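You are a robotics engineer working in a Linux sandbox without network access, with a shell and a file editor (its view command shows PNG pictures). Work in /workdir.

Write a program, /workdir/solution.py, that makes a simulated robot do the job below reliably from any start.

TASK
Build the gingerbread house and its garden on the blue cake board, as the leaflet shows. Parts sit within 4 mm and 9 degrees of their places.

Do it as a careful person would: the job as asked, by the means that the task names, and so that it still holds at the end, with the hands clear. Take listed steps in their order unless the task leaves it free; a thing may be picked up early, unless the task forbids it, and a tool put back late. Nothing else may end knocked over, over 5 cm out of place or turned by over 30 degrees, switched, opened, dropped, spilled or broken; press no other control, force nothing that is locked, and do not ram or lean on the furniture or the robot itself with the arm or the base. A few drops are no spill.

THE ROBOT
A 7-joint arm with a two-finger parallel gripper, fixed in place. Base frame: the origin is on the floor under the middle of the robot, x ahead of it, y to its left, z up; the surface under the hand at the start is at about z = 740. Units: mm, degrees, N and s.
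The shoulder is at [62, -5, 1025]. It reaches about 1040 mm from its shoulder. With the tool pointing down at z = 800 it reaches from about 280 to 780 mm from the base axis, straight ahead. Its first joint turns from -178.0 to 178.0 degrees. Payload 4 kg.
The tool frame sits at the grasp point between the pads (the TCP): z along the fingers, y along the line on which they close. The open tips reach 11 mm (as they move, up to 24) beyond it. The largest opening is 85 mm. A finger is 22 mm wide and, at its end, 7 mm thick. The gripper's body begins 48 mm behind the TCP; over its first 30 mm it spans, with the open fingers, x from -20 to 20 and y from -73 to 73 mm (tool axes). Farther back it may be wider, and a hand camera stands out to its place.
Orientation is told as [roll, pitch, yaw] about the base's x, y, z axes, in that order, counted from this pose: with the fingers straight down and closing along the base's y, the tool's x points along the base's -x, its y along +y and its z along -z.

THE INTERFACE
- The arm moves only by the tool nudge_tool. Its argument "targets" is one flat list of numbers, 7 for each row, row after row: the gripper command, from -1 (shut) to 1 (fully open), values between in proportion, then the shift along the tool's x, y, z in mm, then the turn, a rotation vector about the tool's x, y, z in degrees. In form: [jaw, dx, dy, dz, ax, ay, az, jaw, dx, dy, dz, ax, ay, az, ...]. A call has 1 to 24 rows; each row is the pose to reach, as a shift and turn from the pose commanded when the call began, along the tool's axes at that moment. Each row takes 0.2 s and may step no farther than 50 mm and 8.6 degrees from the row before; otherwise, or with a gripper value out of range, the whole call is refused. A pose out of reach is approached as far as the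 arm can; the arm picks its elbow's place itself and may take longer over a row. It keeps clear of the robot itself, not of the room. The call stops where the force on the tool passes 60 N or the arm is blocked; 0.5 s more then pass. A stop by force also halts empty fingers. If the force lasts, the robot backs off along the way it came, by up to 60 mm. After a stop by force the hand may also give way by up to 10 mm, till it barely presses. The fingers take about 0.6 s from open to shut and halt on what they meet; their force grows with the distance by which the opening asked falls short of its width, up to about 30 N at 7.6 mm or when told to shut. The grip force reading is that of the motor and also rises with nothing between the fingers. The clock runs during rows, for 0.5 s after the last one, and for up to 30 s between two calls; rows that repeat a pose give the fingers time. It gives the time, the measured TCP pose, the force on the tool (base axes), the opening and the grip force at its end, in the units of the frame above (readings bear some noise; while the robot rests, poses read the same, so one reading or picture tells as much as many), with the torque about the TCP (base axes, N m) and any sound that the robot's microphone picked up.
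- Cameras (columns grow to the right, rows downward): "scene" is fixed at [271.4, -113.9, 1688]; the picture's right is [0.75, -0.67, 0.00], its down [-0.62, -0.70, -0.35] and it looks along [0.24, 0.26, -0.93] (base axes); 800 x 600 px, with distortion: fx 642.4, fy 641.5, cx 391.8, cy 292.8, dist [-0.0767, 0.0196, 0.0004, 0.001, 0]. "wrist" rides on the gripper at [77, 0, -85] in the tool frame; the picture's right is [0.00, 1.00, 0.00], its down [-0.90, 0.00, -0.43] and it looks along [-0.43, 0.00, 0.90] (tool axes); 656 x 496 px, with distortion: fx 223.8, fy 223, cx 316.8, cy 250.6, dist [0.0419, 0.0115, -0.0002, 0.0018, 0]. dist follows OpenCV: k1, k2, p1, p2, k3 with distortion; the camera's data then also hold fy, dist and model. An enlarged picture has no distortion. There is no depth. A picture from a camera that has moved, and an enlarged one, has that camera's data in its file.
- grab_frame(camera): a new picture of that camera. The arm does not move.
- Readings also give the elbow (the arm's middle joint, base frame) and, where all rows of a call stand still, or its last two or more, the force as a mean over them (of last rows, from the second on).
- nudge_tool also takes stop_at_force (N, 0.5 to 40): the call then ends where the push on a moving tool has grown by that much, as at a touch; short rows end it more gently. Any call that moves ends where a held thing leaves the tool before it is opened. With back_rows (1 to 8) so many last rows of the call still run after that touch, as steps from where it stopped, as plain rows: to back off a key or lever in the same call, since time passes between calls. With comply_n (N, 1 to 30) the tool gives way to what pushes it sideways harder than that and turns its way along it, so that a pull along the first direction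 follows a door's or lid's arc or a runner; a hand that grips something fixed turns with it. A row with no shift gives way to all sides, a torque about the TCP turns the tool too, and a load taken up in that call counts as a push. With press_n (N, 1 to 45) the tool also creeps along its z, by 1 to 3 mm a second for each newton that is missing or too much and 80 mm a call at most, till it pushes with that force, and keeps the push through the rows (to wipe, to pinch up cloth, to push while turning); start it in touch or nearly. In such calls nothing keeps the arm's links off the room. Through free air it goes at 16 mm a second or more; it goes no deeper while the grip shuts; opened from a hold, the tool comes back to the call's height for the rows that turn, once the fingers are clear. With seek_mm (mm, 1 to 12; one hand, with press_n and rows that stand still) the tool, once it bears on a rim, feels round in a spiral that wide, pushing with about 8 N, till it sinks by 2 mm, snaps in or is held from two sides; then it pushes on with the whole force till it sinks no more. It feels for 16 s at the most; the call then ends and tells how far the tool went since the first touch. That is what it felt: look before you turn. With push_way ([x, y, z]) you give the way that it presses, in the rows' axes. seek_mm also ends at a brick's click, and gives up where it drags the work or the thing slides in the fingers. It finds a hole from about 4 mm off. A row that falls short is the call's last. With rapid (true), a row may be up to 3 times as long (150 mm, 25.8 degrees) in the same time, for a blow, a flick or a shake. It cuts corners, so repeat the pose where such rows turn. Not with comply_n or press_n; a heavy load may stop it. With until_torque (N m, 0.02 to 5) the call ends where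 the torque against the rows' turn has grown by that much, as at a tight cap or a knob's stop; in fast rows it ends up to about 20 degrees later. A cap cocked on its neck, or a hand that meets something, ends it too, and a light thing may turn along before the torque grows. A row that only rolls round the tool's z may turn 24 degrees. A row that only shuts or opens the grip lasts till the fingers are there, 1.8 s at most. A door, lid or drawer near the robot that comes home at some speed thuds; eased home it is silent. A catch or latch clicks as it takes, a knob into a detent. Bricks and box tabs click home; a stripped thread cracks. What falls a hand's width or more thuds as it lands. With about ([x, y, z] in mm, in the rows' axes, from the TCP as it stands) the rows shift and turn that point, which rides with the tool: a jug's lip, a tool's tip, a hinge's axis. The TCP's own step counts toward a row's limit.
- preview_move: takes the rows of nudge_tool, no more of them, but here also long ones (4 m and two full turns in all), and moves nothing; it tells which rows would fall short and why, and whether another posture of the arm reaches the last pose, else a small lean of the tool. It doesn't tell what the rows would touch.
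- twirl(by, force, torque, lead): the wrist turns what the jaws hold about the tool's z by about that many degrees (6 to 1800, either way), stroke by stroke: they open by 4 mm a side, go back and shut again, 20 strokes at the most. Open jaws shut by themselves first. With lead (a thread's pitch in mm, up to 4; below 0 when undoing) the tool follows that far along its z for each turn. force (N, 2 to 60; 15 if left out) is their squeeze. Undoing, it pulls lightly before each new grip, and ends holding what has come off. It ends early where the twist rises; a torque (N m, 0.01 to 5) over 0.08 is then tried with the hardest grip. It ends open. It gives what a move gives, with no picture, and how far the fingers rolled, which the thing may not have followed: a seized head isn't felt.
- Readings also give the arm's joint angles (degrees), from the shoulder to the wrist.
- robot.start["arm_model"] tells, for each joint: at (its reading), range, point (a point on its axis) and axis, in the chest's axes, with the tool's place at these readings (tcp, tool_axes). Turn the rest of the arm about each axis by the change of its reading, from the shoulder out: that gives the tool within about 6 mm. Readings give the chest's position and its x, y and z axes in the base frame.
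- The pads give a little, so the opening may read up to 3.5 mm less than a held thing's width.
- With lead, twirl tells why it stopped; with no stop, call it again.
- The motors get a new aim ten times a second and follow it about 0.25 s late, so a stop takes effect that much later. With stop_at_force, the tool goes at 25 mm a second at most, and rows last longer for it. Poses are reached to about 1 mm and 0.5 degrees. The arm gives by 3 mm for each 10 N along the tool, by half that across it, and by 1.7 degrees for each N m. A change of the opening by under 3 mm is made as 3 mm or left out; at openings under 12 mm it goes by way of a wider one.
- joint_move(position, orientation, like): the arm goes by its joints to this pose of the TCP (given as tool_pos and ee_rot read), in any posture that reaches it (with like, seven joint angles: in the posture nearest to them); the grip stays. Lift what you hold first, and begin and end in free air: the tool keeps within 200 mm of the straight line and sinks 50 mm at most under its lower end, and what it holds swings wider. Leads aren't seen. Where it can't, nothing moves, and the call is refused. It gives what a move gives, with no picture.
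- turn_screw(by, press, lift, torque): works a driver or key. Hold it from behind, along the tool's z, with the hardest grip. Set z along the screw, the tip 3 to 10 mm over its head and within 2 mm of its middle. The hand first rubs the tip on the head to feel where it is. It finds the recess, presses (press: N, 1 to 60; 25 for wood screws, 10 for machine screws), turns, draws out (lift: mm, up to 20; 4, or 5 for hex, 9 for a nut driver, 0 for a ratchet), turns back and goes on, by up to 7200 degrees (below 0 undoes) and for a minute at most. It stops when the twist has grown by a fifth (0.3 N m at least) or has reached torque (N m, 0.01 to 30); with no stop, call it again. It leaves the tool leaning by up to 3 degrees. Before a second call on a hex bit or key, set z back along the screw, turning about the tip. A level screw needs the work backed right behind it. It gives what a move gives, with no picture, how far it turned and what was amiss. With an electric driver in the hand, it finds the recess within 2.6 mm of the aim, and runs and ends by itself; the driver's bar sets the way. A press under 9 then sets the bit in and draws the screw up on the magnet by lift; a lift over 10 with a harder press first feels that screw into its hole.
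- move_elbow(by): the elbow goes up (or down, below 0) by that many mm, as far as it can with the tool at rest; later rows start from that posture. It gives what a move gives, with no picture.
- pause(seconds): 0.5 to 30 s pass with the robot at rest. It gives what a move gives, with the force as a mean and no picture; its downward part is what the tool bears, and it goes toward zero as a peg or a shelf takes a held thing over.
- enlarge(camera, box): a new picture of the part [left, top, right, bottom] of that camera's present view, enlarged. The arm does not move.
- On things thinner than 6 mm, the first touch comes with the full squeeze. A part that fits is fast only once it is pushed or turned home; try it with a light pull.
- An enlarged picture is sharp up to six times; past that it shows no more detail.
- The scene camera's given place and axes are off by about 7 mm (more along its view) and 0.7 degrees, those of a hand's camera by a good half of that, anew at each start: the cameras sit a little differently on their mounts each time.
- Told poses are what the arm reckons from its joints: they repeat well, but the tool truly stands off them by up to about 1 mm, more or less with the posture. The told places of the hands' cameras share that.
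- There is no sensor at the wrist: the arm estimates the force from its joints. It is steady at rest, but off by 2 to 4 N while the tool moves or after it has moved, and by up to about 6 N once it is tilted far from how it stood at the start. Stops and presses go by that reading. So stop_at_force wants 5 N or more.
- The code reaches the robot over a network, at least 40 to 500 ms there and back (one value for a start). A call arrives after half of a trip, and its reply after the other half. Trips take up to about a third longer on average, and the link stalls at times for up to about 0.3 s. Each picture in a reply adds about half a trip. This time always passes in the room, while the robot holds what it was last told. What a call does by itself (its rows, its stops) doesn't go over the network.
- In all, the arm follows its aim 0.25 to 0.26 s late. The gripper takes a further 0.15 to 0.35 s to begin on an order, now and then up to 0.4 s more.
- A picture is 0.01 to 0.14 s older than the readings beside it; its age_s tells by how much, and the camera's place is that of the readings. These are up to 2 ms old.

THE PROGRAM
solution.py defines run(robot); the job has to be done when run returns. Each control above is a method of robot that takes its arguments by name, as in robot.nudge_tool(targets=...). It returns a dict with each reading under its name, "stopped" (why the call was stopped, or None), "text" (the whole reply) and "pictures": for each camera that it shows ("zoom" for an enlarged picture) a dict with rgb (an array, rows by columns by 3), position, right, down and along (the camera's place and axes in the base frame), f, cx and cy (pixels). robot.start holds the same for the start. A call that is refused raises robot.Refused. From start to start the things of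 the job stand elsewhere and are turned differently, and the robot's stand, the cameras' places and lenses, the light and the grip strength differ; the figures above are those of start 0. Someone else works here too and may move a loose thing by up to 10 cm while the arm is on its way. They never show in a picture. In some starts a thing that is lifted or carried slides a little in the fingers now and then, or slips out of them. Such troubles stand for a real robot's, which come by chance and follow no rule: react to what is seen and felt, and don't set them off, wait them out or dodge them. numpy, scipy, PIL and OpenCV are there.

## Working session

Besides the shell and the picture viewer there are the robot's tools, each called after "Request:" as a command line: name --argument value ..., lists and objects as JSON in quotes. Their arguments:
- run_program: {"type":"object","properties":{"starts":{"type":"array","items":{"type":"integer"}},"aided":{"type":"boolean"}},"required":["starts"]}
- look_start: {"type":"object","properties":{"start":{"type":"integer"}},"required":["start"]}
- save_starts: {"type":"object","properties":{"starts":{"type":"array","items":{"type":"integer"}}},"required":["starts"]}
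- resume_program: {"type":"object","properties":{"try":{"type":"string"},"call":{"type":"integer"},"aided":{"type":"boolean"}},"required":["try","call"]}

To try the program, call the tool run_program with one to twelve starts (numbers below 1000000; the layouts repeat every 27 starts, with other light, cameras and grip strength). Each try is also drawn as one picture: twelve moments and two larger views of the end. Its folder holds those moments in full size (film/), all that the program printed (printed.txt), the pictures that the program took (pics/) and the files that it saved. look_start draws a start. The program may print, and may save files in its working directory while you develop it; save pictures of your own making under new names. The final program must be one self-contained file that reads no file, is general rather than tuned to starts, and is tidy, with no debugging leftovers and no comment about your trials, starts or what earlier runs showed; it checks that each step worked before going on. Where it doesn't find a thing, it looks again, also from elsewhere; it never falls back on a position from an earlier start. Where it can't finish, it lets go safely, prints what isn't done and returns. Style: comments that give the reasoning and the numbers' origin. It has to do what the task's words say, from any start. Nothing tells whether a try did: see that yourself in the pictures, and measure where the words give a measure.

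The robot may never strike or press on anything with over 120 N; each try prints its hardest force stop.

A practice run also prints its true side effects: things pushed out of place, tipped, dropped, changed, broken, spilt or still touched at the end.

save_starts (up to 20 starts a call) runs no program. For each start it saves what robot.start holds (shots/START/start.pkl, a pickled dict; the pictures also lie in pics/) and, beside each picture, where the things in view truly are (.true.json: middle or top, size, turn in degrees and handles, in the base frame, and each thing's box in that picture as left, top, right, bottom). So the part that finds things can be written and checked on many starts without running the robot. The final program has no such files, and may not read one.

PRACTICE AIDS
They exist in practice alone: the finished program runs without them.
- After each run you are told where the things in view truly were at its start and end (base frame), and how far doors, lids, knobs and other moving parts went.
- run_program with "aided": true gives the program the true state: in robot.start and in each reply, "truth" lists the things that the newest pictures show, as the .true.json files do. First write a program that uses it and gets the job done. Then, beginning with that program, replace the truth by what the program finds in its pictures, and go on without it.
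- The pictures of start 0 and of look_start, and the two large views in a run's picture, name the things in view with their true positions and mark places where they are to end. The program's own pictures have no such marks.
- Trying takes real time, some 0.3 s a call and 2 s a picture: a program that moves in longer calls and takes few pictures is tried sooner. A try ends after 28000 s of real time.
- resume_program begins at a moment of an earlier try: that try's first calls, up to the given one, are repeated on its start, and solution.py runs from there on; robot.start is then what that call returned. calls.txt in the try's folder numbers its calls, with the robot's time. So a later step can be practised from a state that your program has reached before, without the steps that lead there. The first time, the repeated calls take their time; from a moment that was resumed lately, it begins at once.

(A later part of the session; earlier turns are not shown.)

Request:
run_program --starts '[28,31,35,36,37,39,40,41,42,44,45,47]' --aided true

```text
start 28: the program ran to its end; ended at 66 s after 23 calls; force stops 0; side effects: none; picture: runs/023_start28/film.png
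truly, at the start (base frame, mm): blue cake board middle [206.0, 498.0, 754.0], turned 50.0 degrees; gingerbread window gable middle [149.0, 746.0, 803.0], turned -46.0 degrees; gingerbread door gable middle [182.0, 777.0, 803.0], turned -46.0 degrees; gingerbread side piece middle [-13.0, 590.0, 781.0], turned -46.0 degrees; gingerbread side piece middle [19.0, 621.0, 781.0], turned -46.0 degrees; gingerbread roof piece middle [351.0, 325.0, 762.0], turned 45.0 degrees; gingerbread roof piece middle [416.0, 390.0, 762.0], turned 45.0 degrees; gingerbread chimney middle [471.0, 446.0, 768.0], turned -45.0 degrees; forked tree half middle [84.0, 683.0, 783.0], turned -46.0 degrees; pointed tree half middle [117.0, 715.0, 793.0], turned -46.0 degrees; gingerbread figure middle [52.0, 652.0, 783.0], turned -46.0 degrees; red lollipop middle [504.0, 411.0, 784.0], turned -45.0 degrees; yellow lollipop middle [443.0, 514.0, 753.0], turned 25.0 degrees; gingerbread fence middle [276.0, 251.0, 766.0], turned -45.0 degrees; gingerbread fence middle [306.0, 281.0, 766.0], turned -45.0 degrees; flat holder middle [375.0, 350.0, 752.0], turned -45.0 degrees
truly, at the end (base frame, mm): blue cake board middle [206.0, 498.0, 754.0], turned 50.0 degrees; gingerbread window gable middle [149.0, 746.0, 803.0], turned -46.0 degrees; gingerbread door gable middle [182.0, 777.0, 803.0], turned -46.0 degrees; gingerbread side piece middle [-13.0, 590.0, 781.0], turned -46.0 degrees; gingerbread side piece middle [19.0, 621.0, 781.0], turned -46.0 degrees; gingerbread roof piece middle [351.0, 325.0, 762.0], turned 45.0 degrees; gingerbread roof piece middle [416.0, 390.0, 762.0], turned 45.0 degrees; gingerbread chimney middle [471.0, 446.0, 768.0], turned -45.0 degrees; forked tree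 half middle [84.0, 683.0, 783.0], turned -46.0 degrees; pointed tree half middle [117.0, 715.0, 793.0], turned -46.0 degrees; gingerbread figure middle [52.0, 652.0, 783.0], turned -46.0 degrees; red lollipop middle [504.0, 411.0, 784.0], turned -45.0 degrees; yellow lollipop middle [443.0, 514.0, 753.0], turned 25.0 degrees; gingerbread fence middle [276.0, 251.0, 766.0], turned -45.0 degrees; gingerbread fence middle [306.0, 281.0, 766.0], turned -45.0 degrees; leaflet middle [420.0, 769.0, 873.0], turned -47.0 degrees
All parts are in their places.

start 31: the program ran to its end; ended at 98 s after 32 calls; force stops 0; side effects: none; picture: runs/023_start31/film.png
truly, at the start (base frame, mm): blue cake board middle [587.0, 319.0, 754.0], turned -90.0 degrees; gingerbread window gable middle [611.0, 548.0, 803.0], turned -87.0 degrees; gingerbread door gable middle [656.0, 550.0, 803.0], turned -87.0 degrees; gingerbread side piece middle [386.0, 538.0, 781.0], turned -87.0 degrees; gingerbread side piece middle [431.0, 540.0, 781.0], turned -87.0 degrees; gingerbread roof piece middle [478.0, 96.0, 762.0], turned -2.0 degrees; gingerbread roof piece middle [570.0, 92.0, 762.0], turned -2.0 degrees; gingerbread chimney middle [647.0, 89.0, 768.0], turned -92.0 degrees; forked tree half middle [521.0, 544.0, 783.0], turned -87.0 degrees; pointed tree half middle [566.0, 546.0, 793.0], turned -87.0 degrees; gingerbread figure middle [476.0, 542.0, 783.0], turned -87.0 degrees; red lollipop middle [627.0, 49.0, 757.0], turned 9.0 degrees; yellow lollipop middle [665.0, 153.0, 753.0], turned 72.0 degrees; gingerbread fence middle [373.0, 100.0, 766.0], turned -92.0 degrees; gingerbread fence middle [415.0, 98.0, 766.0], turned -92.0 degrees;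 folded t-shirt middle [563.0, -103.0, 771.0], turned -89.0 degrees
truly, at the end (base frame, mm): blue cake board middle [587.0, 319.0, 754.0], turned -90.0 degrees; gingerbread window gable middle [611.0, 548.0, 803.0], turned -87.0 degrees; gingerbread door gable middle [656.0, 550.0, 803.0], turned -87.0 degrees; gingerbread side piece middle [386.0, 538.0, 781.0], turned -87.0 degrees; gingerbread side piece middle [431.0, 540.0, 781.0], turned -87.0 degrees; gingerbread roof piece middle [478.0, 96.0, 762.0], turned -2.0 degrees; gingerbread roof piece middle [570.0, 92.0, 762.0], turned -2.0 degrees; gingerbread chimney middle [647.0, 89.0, 768.0], turned -92.0 degrees; forked tree half middle [521.0, 544.0, 783.0], turned -87.0 degrees; pointed tree half middle [566.0, 546.0, 793.0], turned -87.0 degrees; gingerbread figure middle [476.0, 542.0, 783.0], turned -87.0 degrees; red lollipop middle [627.0, 49.0, 757.0], turned 9.0 degrees; yellow lollipop middle [665.0, 153.0, 753.0], turned 72.0 degrees; gingerbread fence middle [373.0, 100.0, 766.0], turned -92.0 degrees; gingerbread fence middle [415.0, 98.0, 766.0], turned -92.0 degrees; flat holder middle [513.0, 95.0, 752.0], turned -92.0 degrees
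left fence there is no place to look from
All parts are in their places.

start 35: the program ran to its end; ended at 66 s after 24 calls; force stops 0; side effects: none; picture: runs/023_start35/film.png
truly, at the start (base frame, mm): blue cake board middle [532.0, 266.0, 754.0], turned -92.0 degrees; gingerbread window gable middle [603.0, 488.0, 803.0], turned -90.0 degrees; gingerbread door gable middle [648.0, 488.0, 803.0], turned -90.0 degrees; gingerbread side piece middle [378.0, 488.0, 781.0], turned -90.0 degrees; gingerbread side piece middle [423.0, 488.0, 781.0], turned -90.0 degrees; gingerbread roof piece middle [478.0, 32.0, 762.0], turned 0.0 degrees; gingerbread roof piece middle [570.0, 32.0, 762.0], turned 0.0 degrees; gingerbread chimney middle [648.0, 32.0, 768.0], turned -90.0 degrees; forked tree half middle [513.0, 488.0, 783.0], turned -90.0 degrees; pointed tree half middle [558.0, 488.0, 793.0], turned -90.0 degrees; gingerbread figure middle [468.0, 488.0, 783.0], turned -90.0 degrees; red lollipop middle [647.0, -16.0, 784.0], turned -90.0 degrees; yellow lollipop middle [640.0, 128.0, 747.0], turned -80.0 degrees; gingerbread fence middle [373.0, 32.0, 766.0], turned -90.0 degrees; gingerbread fence middle [415.0, 32.0, 766.0], turned -90.0 degrees; flat holder middle [513.0, 32.0, 752.0], turned -90.0 degrees
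truly, at the end (base frame, mm): blue cake board middle [532.0, 266.0, 754.0], turned -92.0 degrees; gingerbread window gable middle [603.0, 488.0, 803.0], turned -90.0 degrees; gingerbread door gable middle [648.0, 488.0, 803.0], turned -90.0 degrees; gingerbread side piece middle [378.0, 488.0, 781.0], turned -90.0 degrees; gingerbread side piece middle [423.0, 488.0, 781.0], turned -90.0 degrees; gingerbread roof piece middle [478.0, 32.0, 762.0], turned 0.0 degrees; gingerbread roof piece middle [570.0, 32.0, 762.0], turned 0.0 degrees; gingerbread chimney middle [648.0, 32.0, 768.0], turned -90.0 degrees; forked tree half middle [513.0, 488.0, 783.0], turned -90.0 degrees; pointed tree half middle [558.0, 488.0, 793.0], turned -90.0 degrees; gingerbread figure middle [468.0, 488.0, 783.0], turned -90.0 degrees; red lollipop middle [647.0, -16.0, 784.0], turned -90.0 degrees; yellow lollipop middle [640.0, 128.0, 747.0], turned -80.0 degrees; gingerbread fence middle [373.0, 32.0, 766.0], turned -90.0 degrees; gingerbread fence middle [415.0, 32.0, 766.0], turned -90.0 degrees; flat holder middle [513.0, 32.0, 752.0], turned -90.0 degrees
All parts are in their places.

start 36: the program ran to its end; ended at 68 s after 23 calls; force stops 0; side effects: none; picture: runs/023_start36/film.png
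truly, at the start (base frame, mm): blue cake board middle [319.0, 552.0, 754.0], turned -43.0 degrees; gingerbread window gable middle [171.0, 718.0, 803.0], turned -49.0 degrees; gingerbread door gable middle [205.0, 748.0, 803.0], turned -49.0 degrees; gingerbread side piece middle [2.0, 570.0, 781.0], turned -49.0 degrees; gingerbread side piece middle [36.0, 600.0, 781.0], turned -49.0 degrees; gingerbread roof piece middle [421.0, 325.0, 762.0], turned 45.0 degrees; gingerbread roof piece middle [486.0, 390.0, 762.0], turned 45.0 degrees; gingerbread chimney middle [542.0, 446.0, 768.0], turned -45.0 degrees; forked tree half middle [104.0, 659.0, 783.0], turned -49.0 degrees; pointed tree half middle [137.0, 689.0, 793.0], turned -49.0 degrees; gingerbread figure middle [70.0, 629.0, 783.0], turned -49.0 degrees; red lollipop middle [574.0, 411.0, 784.0], turned -45.0 degrees; yellow lollipop middle [486.0, 483.0, 753.0], turned 5.0 degrees; gingerbread fence middle [347.0, 251.0, 766.0], turned -45.0 degrees; gingerbread fence middle [377.0, 281.0, 766.0], turned -45.0 degrees; peg block middle [467.0, 142.0, 760.0], turned -45.0 degrees
truly, at the end (base frame, mm): blue cake board middle [319.0, 552.0, 754.0], turned -43.0 degrees; gingerbread window gable middle [171.0, 718.0, 803.0], turned -49.0 degrees; gingerbread door gable middle [205.0, 748.0, 803.0], turned -49.0 degrees; gingerbread side piece middle [2.0, 570.0, 781.0], turned -49.0 degrees; gingerbread side piece middle [36.0, 600.0, 781.0], turned -49.0 degrees; gingerbread roof piece middle [421.0, 325.0, 762.0], turned 45.0 degrees; gingerbread roof piece middle [486.0, 390.0, 762.0], turned 45.0 degrees; gingerbread chimney middle [542.0, 446.0, 768.0], turned -45.0 degrees; forked tree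 half middle [104.0, 659.0, 783.0], turned -49.0 degrees; pointed tree half middle [137.0, 689.0, 793.0], turned -49.0 degrees; gingerbread figure middle [70.0, 629.0, 783.0], turned -49.0 degrees; red lollipop middle [574.0, 411.0, 784.0], turned -45.0 degrees; yellow lollipop middle [486.0, 483.0, 753.0], turned 5.0 degrees; gingerbread fence middle [347.0, 251.0, 766.0], turned -45.0 degrees; flat holder middle [446.0, 350.0, 752.0], turned -45.0 degrees; leaflet middle [503.0, 701.0, 873.0], turned -46.0 degrees
All parts are in their places.

start 37: the program ran to its end; ended at 93 s after 31 calls; force stops 0; side effects: none; picture: runs/023_start37/film.png
truly, at the start (base frame, mm): blue cake board middle [334.0, 502.0, 754.0], turned -44.0 degrees; gingerbread window gable middle [223.0, 701.0, 803.0], turned -45.0 degrees; gingerbread door gable middle [254.0, 733.0, 803.0], turned -45.0 degrees; gingerbread side piece middle [64.0, 542.0, 781.0], turned -45.0 degrees; gingerbread side piece middle [95.0, 573.0, 781.0], turned -45.0 degrees; gingerbread roof piece middle [457.0, 290.0, 762.0], turned 45.0 degrees; gingerbread roof piece middle [522.0, 355.0, 762.0], turned 45.0 degrees; gingerbread chimney middle [595.0, 472.0, 751.0], turned 118.0 degrees; forked tree half middle [159.0, 637.0, 783.0], turned -45.0 degrees; pointed tree half middle [191.0, 669.0, 793.0], turned -45.0 degrees; gingerbread figure middle [127.0, 605.0, 783.0], turned -45.0 degrees; red lollipop middle [610.0, 376.0, 784.0], turned -45.0 degrees; yellow lollipop middle [521.0, 439.0, 755.0], turned 42.0 degrees; gingerbread fence middle [383.0, 216.0, 766.0], turned -45.0 degrees; gingerbread fence middle [412.0, 245.0, 766.0], turned -45.0 degrees; flat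 holder middle [481.0, 315.0, 752.0], turned -45.0 degrees
truly, at the end (base frame, mm): blue cake board middle [334.0, 502.0, 754.0], turned -44.0 degrees; gingerbread window gable middle [223.0, 701.0, 803.0], turned -45.0 degrees; gingerbread door gable middle [254.0, 733.0, 803.0], turned -45.0 degrees; gingerbread side piece middle [64.0, 542.0, 781.0], turned -45.0 degrees; gingerbread side piece middle [95.0, 573.0, 781.0], turned -45.0 degrees; gingerbread roof piece middle [457.0, 290.0, 762.0], turned 45.0 degrees; gingerbread roof piece middle [522.0, 355.0, 762.0], turned 45.0 degrees; gingerbread chimney middle [595.0, 472.0, 751.0], turned 118.0 degrees; forked tree half middle [159.0, 637.0, 783.0], turned -45.0 degrees; pointed tree half middle [191.0, 669.0, 793.0], turned -45.0 degrees; gingerbread figure middle [127.0, 605.0, 783.0], turned -45.0 degrees; red lollipop middle [610.0, 376.0, 784.0], turned -45.0 degrees; yellow lollipop middle [521.0, 439.0, 755.0], turned 42.0 degrees; gingerbread fence middle [383.0, 216.0, 766.0], turned -45.0 degrees; gingerbread fence middle [412.0, 245.0, 766.0], turned -45.0 degrees; flat holder middle [481.0, 315.0, 752.0], turned -45.0 degrees
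All parts are in their places.

start 39: the program ran to its end; ended at 82 s after 30 calls; force stops 0; side effects: none; picture: runs/023_start39/film.png
truly, at the start (base frame, mm): blue cake board middle [421.0, 309.0, 754.0], turned 179.0 degrees; gingerbread window gable middle [583.0, 540.0, 803.0], turned -84.0 degrees; gingerbread door gable middle [627.0, 545.0, 803.0], turned -84.0 degrees; gingerbread side piece middle [359.0, 516.0, 781.0], turned -84.0 degrees; gingerbread side piece middle [404.0, 521.0, 781.0], turned -84.0 degrees; gingerbread roof piece middle [428.0, 82.0, 762.0], turned 0.0 degrees; gingerbread roof piece middle [520.0, 82.0, 762.0], turned 0.0 degrees; gingerbread chimney middle [644.0, 89.0, 763.0], turned -55.0 degrees; forked tree half middle [493.0, 531.0, 783.0], turned -84.0 degrees; pointed tree half middle [538.0, 535.0, 793.0], turned -84.0 degrees; gingerbread figure middle [448.0, 526.0, 783.0], turned -84.0 degrees; red lollipop middle [597.0, 34.0, 784.0], turned -90.0 degrees; yellow lollipop middle [599.0, 127.0, 784.0], turned -90.0 degrees; gingerbread fence middle [323.0, 82.0, 766.0], turned -90.0 degrees; gingerbread fence middle [365.0, 82.0, 766.0], turned -90.0 degrees; slotted holder middle [493.0, 531.0, 749.0], turned -84.0 degrees
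truly, at the end (base frame, mm): blue cake board middle [421.0, 309.0, 754.0], turned 179.0 degrees; gingerbread window gable middle [583.0, 540.0, 803.0], turned -84.0 degrees; gingerbread door gable middle [627.0, 545.0, 803.0], turned -84.0 degrees; gingerbread side piece middle [359.0, 516.0, 781.0], turned -84.0 degrees; gingerbread side piece middle [404.0, 521.0, 781.0], turned -84.0 degrees; gingerbread roof piece middle [428.0, 82.0, 762.0], turned 0.0 degrees; gingerbread roof piece middle [520.0, 82.0, 762.0], turned 0.0 degrees; gingerbread chimney middle [644.0, 89.0, 763.0], turned -55.0 degrees; forked tree half middle [493.0, 531.0, 783.0], turned -84.0 degrees; pointed tree half middle [538.0, 535.0, 793.0], turned -84.0 degrees; gingerbread figure middle [448.0, 526.0, 783.0], turned -84.0 degrees; red lollipop middle [597.0, 34.0, 784.0], turned -90.0 degrees; yellow lollipop middle [599.0, 127.0, 784.0], turned -90.0 degrees; gingerbread fence middle [323.0, 82.0, 766.0], turned -90.0 degrees; gingerbread fence middle [365.0, 82.0, 766.0], turned -90.0 degrees; flat holder middle [463.0, 82.0, 752.0], turned -90.0 degrees
All parts are in their places.

start 40: the program ran to its end; ended at 64 s after 24 calls; force stops 0; side effects: none; picture: runs/023_start40/film.png
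truly, at the start (base frame, mm): blue cake board middle [475.0, 269.0, 754.0], turned 7.0 degrees; gingerbread window gable middle [583.0, 500.0, 803.0], turned -89.0 degrees; gingerbread door gable middle [628.0, 501.0, 803.0], turned -89.0 degrees; gingerbread side piece middle [358.0, 497.0, 781.0], turned -89.0 degrees; gingerbread side piece middle [403.0, 497.0, 781.0], turned -89.0 degrees; gingerbread roof piece middle [478.0, 32.0, 762.0], turned 0.0 degrees; gingerbread roof piece middle [570.0, 32.0, 762.0], turned 0.0 degrees; gingerbread chimney middle [648.0, 32.0, 768.0], turned -90.0 degrees; forked tree half middle [493.0, 499.0, 783.0], turned -89.0 degrees; pointed tree half middle [538.0, 500.0, 793.0], turned -89.0 degrees; gingerbread figure middle [448.0, 498.0, 783.0], turned -89.0 degrees; red lollipop middle [687.0, 106.0, 748.0], turned 37.0 degrees; yellow lollipop middle [650.0, 77.0, 784.0], turned -90.0 degrees; gingerbread fence middle [373.0, 32.0, 766.0], turned -90.0 degrees; gingerbread fence middle [415.0, 32.0, 766.0], turned -90.0 degrees; slotted holder middle [493.0, 499.0, 749.0], turned -89.0 degrees
truly, at the end (base frame, mm): blue cake board middle [475.0, 269.0, 754.0], turned 7.0 degrees; gingerbread window gable middle [583.0, 500.0, 803.0], turned -89.0 degrees; gingerbread door gable middle [628.0, 501.0, 803.0], turned -89.0 degrees; gingerbread side piece middle [358.0, 497.0, 781.0], turned -89.0 degrees; gingerbread side piece middle [403.0, 497.0, 781.0], turned -89.0 degrees; gingerbread roof piece middle [478.0, 32.0, 762.0], turned 0.0 degrees; gingerbread roof piece middle [570.0, 32.0, 762.0], turned 0.0 degrees; gingerbread chimney middle [648.0, 32.0, 768.0], turned -90.0 degrees; forked tree half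 middle [493.0, 499.0, 783.0], turned -89.0 degrees; pointed tree half middle [538.0, 500.0, 793.0], turned -89.0 degrees; gingerbread figure middle [448.0, 498.0, 783.0], turned -89.0 degrees; red lollipop middle [687.0, 106.0, 748.0], turned 37.0 degrees; yellow lollipop middle [650.0, 77.0, 784.0], turned -90.0 degrees; gingerbread fence middle [373.0, 32.0, 766.0], turned -90.0 degrees; gingerbread fence middle [415.0, 32.0, 766.0], turned -90.0 degrees; leaflet middle [843.0, 307.0, 873.0], turned -87.0 degrees
All parts are in their places.

start 41: the program ran to its end; ended at 88 s after 29 calls; force stops 0; side effects: none; picture: runs/023_start41/film.png
truly, at the start (base frame, mm): blue cake board middle [583.0, 222.0, 754.0], turned -91.0 degrees; gingerbread window gable middle [641.0, 445.0, 803.0], turned -91.0 degrees; gingerbread door gable middle [686.0, 444.0, 803.0], turned -91.0 degrees; gingerbread side piece middle [416.0, 447.0, 781.0], turned -91.0 degrees; gingerbread side piece middle [461.0, 447.0, 781.0], turned -91.0 degrees; gingerbread roof piece middle [510.0, -6.0, 762.0], turned -3.0 degrees; gingerbread roof piece middle [602.0, -11.0, 762.0], turned -3.0 degrees; gingerbread chimney middle [666.0, -12.0, 768.0], turned 5.0 degrees; forked tree half middle [551.0, 446.0, 783.0], turned -91.0 degrees; pointed tree half middle [596.0, 445.0, 793.0], turned -91.0 degrees; gingerbread figure middle [506.0, 446.0, 783.0], turned -91.0 degrees; red lollipop middle [676.0, -63.0, 784.0], turned -93.0 degrees; yellow lollipop middle [706.0, 39.0, 753.0], turned 152.0 degrees; gingerbread fence middle [405.0, -1.0, 766.0], turned -93.0 degrees; gingerbread fence middle [447.0, -3.0, 766.0], turned -93.0 degrees; flat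 holder middle [545.0, -8.0, 752.0], turned -93.0 degrees
truly, at the end (base frame, mm): blue cake board middle [583.0, 222.0, 754.0], turned -91.0 degrees; gingerbread window gable middle [641.0, 445.0, 803.0], turned -91.0 degrees; gingerbread door gable middle [686.0, 444.0, 803.0], turned -91.0 degrees; gingerbread side piece middle [416.0, 447.0, 781.0], turned -91.0 degrees; gingerbread side piece middle [461.0, 447.0, 781.0], turned -91.0 degrees; gingerbread roof piece middle [510.0, -6.0, 762.0], turned -3.0 degrees; gingerbread roof piece middle [602.0, -11.0, 762.0], turned -3.0 degrees; gingerbread chimney middle [666.0, -12.0, 768.0], turned 5.0 degrees; forked tree half middle [551.0, 446.0, 783.0], turned -91.0 degrees; pointed tree half middle [596.0, 445.0, 793.0], turned -91.0 degrees; gingerbread figure middle [506.0, 446.0, 783.0], turned -91.0 degrees; red lollipop middle [676.0, -63.0, 784.0], turned -93.0 degrees; yellow lollipop middle [706.0, 39.0, 753.0], turned 152.0 degrees; gingerbread fence middle [405.0, -1.0, 766.0], turned -93.0 degrees; gingerbread fence middle [447.0, -3.0, 766.0], turned -93.0 degrees; flat holder middle [545.0, -8.0, 752.0], turned -93.0 degrees
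chimney it isn't to be seen
All parts are in their places.

start 42: the program ran to its end; ended at 81 s after 29 calls; force stops 0; side effects: none; picture: runs/023_start42/film.png
truly, at the start (base frame, mm): blue cake board middle [293.0, 524.0, 754.0], turned -43.0 degrees; gingerbread window gable middle [168.0, 729.0, 803.0], turned -46.0 degrees; gingerbread door gable middle [200.0, 760.0, 803.0], turned -46.0 degrees; gingerbread side piece middle [7.0, 571.0, 781.0], turned -46.0 degrees; gingerbread side piece middle [39.0, 603.0, 781.0], turned -46.0 degrees; gingerbread roof piece middle [386.0, 290.0, 762.0], turned 45.0 degrees; gingerbread roof piece middle [451.0, 355.0, 762.0], turned 45.0 degrees; gingerbread chimney middle [506.0, 410.0, 768.0], turned -45.0 degrees; forked tree half middle [104.0, 666.0, 783.0], turned -46.0 degrees; pointed tree half middle [136.0, 697.0, 793.0], turned -46.0 degrees; gingerbread figure middle [72.0, 634.0, 783.0], turned -46.0 degrees; red lollipop middle [539.0, 376.0, 784.0], turned -45.0 degrees; yellow lollipop middle [499.0, 476.0, 752.0], turned 116.0 degrees; gingerbread fence middle [312.0, 216.0, 766.0], turned -45.0 degrees; gingerbread fence middle [342.0, 245.0, 766.0], turned -45.0 degrees; flat holder middle [411.0, 315.0, 752.0], turned -45.0 degrees
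truly, at the end (base frame, mm): blue cake board middle [293.0, 524.0, 754.0], turned -43.0 degrees; gingerbread window gable middle [168.0, 729.0, 803.0], turned -46.0 degrees; gingerbread door gable middle [200.0, 760.0, 803.0], turned -46.0 degrees; gingerbread side piece middle [7.0, 571.0, 781.0], turned -46.0 degrees; gingerbread side piece middle [39.0, 603.0, 781.0], turned -46.0 degrees; gingerbread roof piece middle [386.0, 290.0, 762.0], turned 45.0 degrees; gingerbread roof piece middle [451.0, 355.0, 762.0], turned 45.0 degrees; gingerbread chimney middle [506.0, 410.0, 768.0], turned -45.0 degrees; forked tree half middle [104.0, 666.0, 783.0], turned -46.0 degrees; pointed tree half middle [136.0, 697.0, 793.0], turned -46.0 degrees; gingerbread figure middle [72.0, 634.0, 783.0], turned -46.0 degrees; red lollipop middle [539.0, 376.0, 784.0], turned -45.0 degrees; yellow lollipop middle [499.0, 476.0, 752.0], turned 116.0 degrees; gingerbread fence middle [312.0, 216.0, 766.0], turned -45.0 degrees; gingerbread fence middle [342.0, 245.0, 766.0], turned -45.0 degrees; flat holder middle [411.0, 315.0, 752.0], turned -45.0 degrees
All parts are in their places.

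start 44: the program ran to its end; ended at 101 s after 34 calls; force stops 0; side effects: none; picture: runs/023_start44/film.png
truly, at the start (base frame, mm): blue cake board middle [238.0, 464.0, 754.0], turned 38.0 degrees; gingerbread window gable middle [160.0, 700.0, 803.0], turned -47.0 degrees; gingerbread door gable middle [193.0, 731.0, 803.0], turned -47.0 degrees; gingerbread side piece middle [-4.0, 546.0, 781.0], turned -47.0 degrees; gingerbread side piece middle [28.0, 577.0, 781.0], turned -47.0 degrees; gingerbread roof piece middle [386.0, 290.0, 762.0], turned 45.0 degrees; gingerbread roof piece middle [451.0, 355.0, 762.0], turned 45.0 degrees; gingerbread chimney middle [551.0, 424.0, 758.0], turned -45.0 degrees; forked tree half middle [94.0, 638.0, 783.0], turned -47.0 degrees; pointed tree half middle [127.0, 669.0, 793.0], turned -47.0 degrees; gingerbread figure middle [61.0, 608.0, 783.0], turned -47.0 degrees; red lollipop middle [508.0, 463.0, 752.0], turned 143.0 degrees; yellow lollipop middle [486.0, 411.0, 760.0], turned 119.0 degrees; gingerbread fence middle [312.0, 216.0, 766.0], turned -45.0 degrees; gingerbread fence middle [341.0, 245.0, 766.0], turned -45.0 degrees; peg block middle [431.0, 106.0, 760.0], turned -45.0 degrees
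truly, at the end (base frame, mm): blue cake board middle [238.0, 464.0, 754.0], turned 38.0 degrees; gingerbread window gable middle [160.0, 700.0, 803.0], turned -47.0 degrees; gingerbread door gable middle [193.0, 731.0, 803.0], turned -47.0 degrees; gingerbread side piece middle [-4.0, 546.0, 781.0], turned -47.0 degrees; gingerbread side piece middle [28.0, 577.0, 781.0], turned -47.0 degrees; gingerbread roof piece middle [386.0, 290.0, 762.0], turned 45.0 degrees; gingerbread roof piece middle [451.0, 355.0, 762.0], turned 45.0 degrees; gingerbread chimney middle [551.0, 424.0, 758.0], turned -45.0 degrees; forked tree half middle [94.0, 638.0, 783.0], turned -47.0 degrees; pointed tree half middle [127.0, 669.0, 793.0], turned -47.0 degrees; gingerbread figure middle [61.0, 608.0, 783.0], turned -47.0 degrees; red lollipop middle [508.0, 463.0, 752.0], turned 143.0 degrees; yellow lollipop middle [486.0, 411.0, 760.0], turned 119.0 degrees; gingerbread fence middle [312.0, 216.0, 766.0], turned -45.0 degrees; gingerbread fence middle [341.0, 245.0, 766.0], turned -45.0 degrees; flat holder middle [411.0, 315.0, 752.0], turned -45.0 degrees
chimney it isn't to be seen
All parts are in their places.

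start 45: the program ran to its end; ended at 77 s after 24 calls; force stops 0; side effects: none; picture: runs/023_start45/film.png
truly, at the start (base frame, mm): blue cake board middle [460.0, 249.0, 754.0], turned -91.0 degrees; gingerbread window gable middle [578.0, 487.0, 803.0], turned -91.0 degrees; gingerbread door gable middle [623.0, 486.0, 803.0], turned -91.0 degrees; gingerbread side piece middle [353.0, 491.0, 781.0], turned -91.0 degrees; gingerbread side piece middle [398.0, 490.0, 781.0], turned -91.0 degrees; gingerbread roof piece middle [428.0, 32.0, 762.0], turned 0.0 degrees; gingerbread roof piece middle [520.0, 32.0, 762.0], turned 0.0 degrees; gingerbread chimney middle [598.0, 32.0, 768.0], turned -90.0 degrees; forked tree half middle [488.0, 488.0, 783.0], turned -91.0 degrees; pointed tree half middle [533.0, 487.0, 793.0], turned -91.0 degrees; gingerbread figure middle [443.0, 489.0, 783.0], turned -91.0 degrees; red lollipop middle [597.0, -16.0, 784.0], turned -90.0 degrees; yellow lollipop middle [664.0, 111.0, 748.0], turned 60.0 degrees; gingerbread fence middle [323.0, 32.0, 766.0], turned -90.0 degrees; gingerbread fence middle [365.0, 32.0, 766.0], turned -90.0 degrees; dolly peg middle [350.0, 601.0, 747.0], turned -85.0 degrees
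truly, at the end (base frame, mm): blue cake board middle [460.0, 249.0, 754.0], turned -91.0 degrees; gingerbread window gable middle [578.0, 487.0, 803.0], turned -91.0 degrees; gingerbread door gable middle [623.0, 486.0, 803.0], turned -91.0 degrees; gingerbread side piece middle [353.0, 491.0, 781.0], turned -91.0 degrees; gingerbread side piece middle [398.0, 490.0, 781.0], turned -91.0 degrees; gingerbread roof piece middle [428.0, 32.0, 762.0], turned 0.0 degrees; gingerbread roof piece middle [520.0, 32.0, 762.0], turned 0.0 degrees; gingerbread chimney middle [598.0, 32.0, 768.0], turned -90.0 degrees; forked tree half middle [488.0, 488.0, 783.0], turned -91.0 degrees; pointed tree half middle [533.0, 487.0, 793.0], turned -91.0 degrees; gingerbread figure middle [443.0, 489.0, 783.0], turned -91.0 degrees; red lollipop middle [597.0, -16.0, 784.0], turned -90.0 degrees; yellow lollipop middle [664.0, 111.0, 748.0], turned 60.0 degrees; gingerbread fence middle [323.0, 32.0, 766.0], turned -90.0 degrees; gingerbread fence middle [365.0, 32.0, 766.0], turned -90.0 degrees; leaflet middle [793.0, 278.0, 873.0], turned -88.0 degrees
All parts are in their places.

start 47: the program ran to its end; ended at 129 s after 49 calls; force stops 0; side effects: none; picture: runs/023_start47/film.png
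truly, at the start (base frame, mm): blue cake board middle [588.0, 310.0, 754.0], turned -93.0 degrees; gingerbread window gable middle [580.0, 548.0, 803.0], turned -87.0 degrees; gingerbread door gable middle [625.0, 550.0, 803.0], turned -87.0 degrees; gingerbread side piece middle [355.0, 536.0, 781.0], turned -87.0 degrees; gingerbread side piece middle [400.0, 538.0, 781.0], turned -87.0 degrees; gingerbread roof piece middle [478.0, 82.0, 762.0], turned 0.0 degrees; gingerbread roof piece middle [570.0, 82.0, 762.0], turned 0.0 degrees; gingerbread chimney middle [705.0, 79.0, 756.0], turned -11.0 degrees; forked tree half middle [490.0, 543.0, 783.0], turned -87.0 degrees; pointed tree half middle [535.0, 546.0, 793.0], turned -87.0 degrees; gingerbread figure middle [445.0, 541.0, 783.0], turned -87.0 degrees; red lollipop middle [376.0, 143.0, 757.0], turned -68.0 degrees; yellow lollipop middle [650.0, 127.0, 784.0], turned -90.0 degrees; gingerbread fence middle [373.0, 82.0, 766.0], turned -90.0 degrees; gingerbread fence middle [415.0, 82.0, 766.0], turned -90.0 degrees; flat holder middle [513.0, 82.0, 752.0], turned -90.0 degrees
truly, at the end (base frame, mm): blue cake board middle [588.0, 310.0, 754.0], turned -93.0 degrees; gingerbread window gable middle [580.0, 548.0, 803.0], turned -87.0 degrees; gingerbread door gable middle [625.0, 550.0, 803.0], turned -87.0 degrees; gingerbread side piece middle [355.0, 536.0, 781.0], turned -87.0 degrees; gingerbread side piece middle [400.0, 538.0, 781.0], turned -87.0 degrees; gingerbread roof piece middle [478.0, 82.0, 762.0], turned 0.0 degrees; gingerbread roof piece middle [570.0, 82.0, 762.0], turned 0.0 degrees; gingerbread chimney middle [705.0, 79.0, 756.0], turned -11.0 degrees; forked tree half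 middle [490.0, 543.0, 783.0], turned -87.0 degrees; pointed tree half middle [535.0, 546.0, 793.0], turned -87.0 degrees; gingerbread figure middle [445.0, 541.0, 783.0], turned -87.0 degrees; red lollipop middle [376.0, 143.0, 757.0], turned -68.0 degrees; yellow lollipop middle [650.0, 127.0, 784.0], turned -90.0 degrees; gingerbread fence middle [373.0, 82.0, 766.0], turned -90.0 degrees; gingerbread fence middle [415.0, 82.0, 766.0], turned -90.0 degrees; flat holder middle [513.0, 82.0, 752.0], turned -90.0 degrees
left fence it isn't where it was
right fence it isn't where it was
All parts are in their places.
```

```bash
cd /workdir && ls && cp -r src bak/src_023 && wc -l src/*.py && ls runs | tail -20 && ls dev
```

```text
bak
build.py
dev
dump.py
mosaic.py
pics
replay.py
runs
shots
solution.py
src
start0
   318 src/a_geom.py
   144 src/b_models.py
   389 src/c_vision.py
   200 src/d_arm.py
   188 src/e_parts.py
   182 src/f_bench.py
   342 src/g_finder.py
   158 src/h_planner.py
   189 src/i_builder.py
    78 src/z_dev.py
  2188 total
021_start3
021_start7
022_start0
022_start2
022_start22
022_start3
022_start5
022_start7
023_start28
023_start31
023_start35
023_start36
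023_start37
023_start39
023_start40
023_start41
023_start42
023_start44
023_start45
023_start47
aim.py
at.sh
boardfit.py
boardfit2.py
boardfit3.py
cal.pkl
cal2.pkl
cmp.py
data.py
dumpstate.py
ed.py
hov.py
kin.py
partfit.py
plantest.py
pmodels.py
poses16.pkl
rect.py
scenecal16.pkl
shapes.py
state0.pkl
state2.pkl
state22.pkl
state3.pkl
state5.pkl
state7.pkl
tools.py
why.py
why2.py
xbase.py
xtra.py
```

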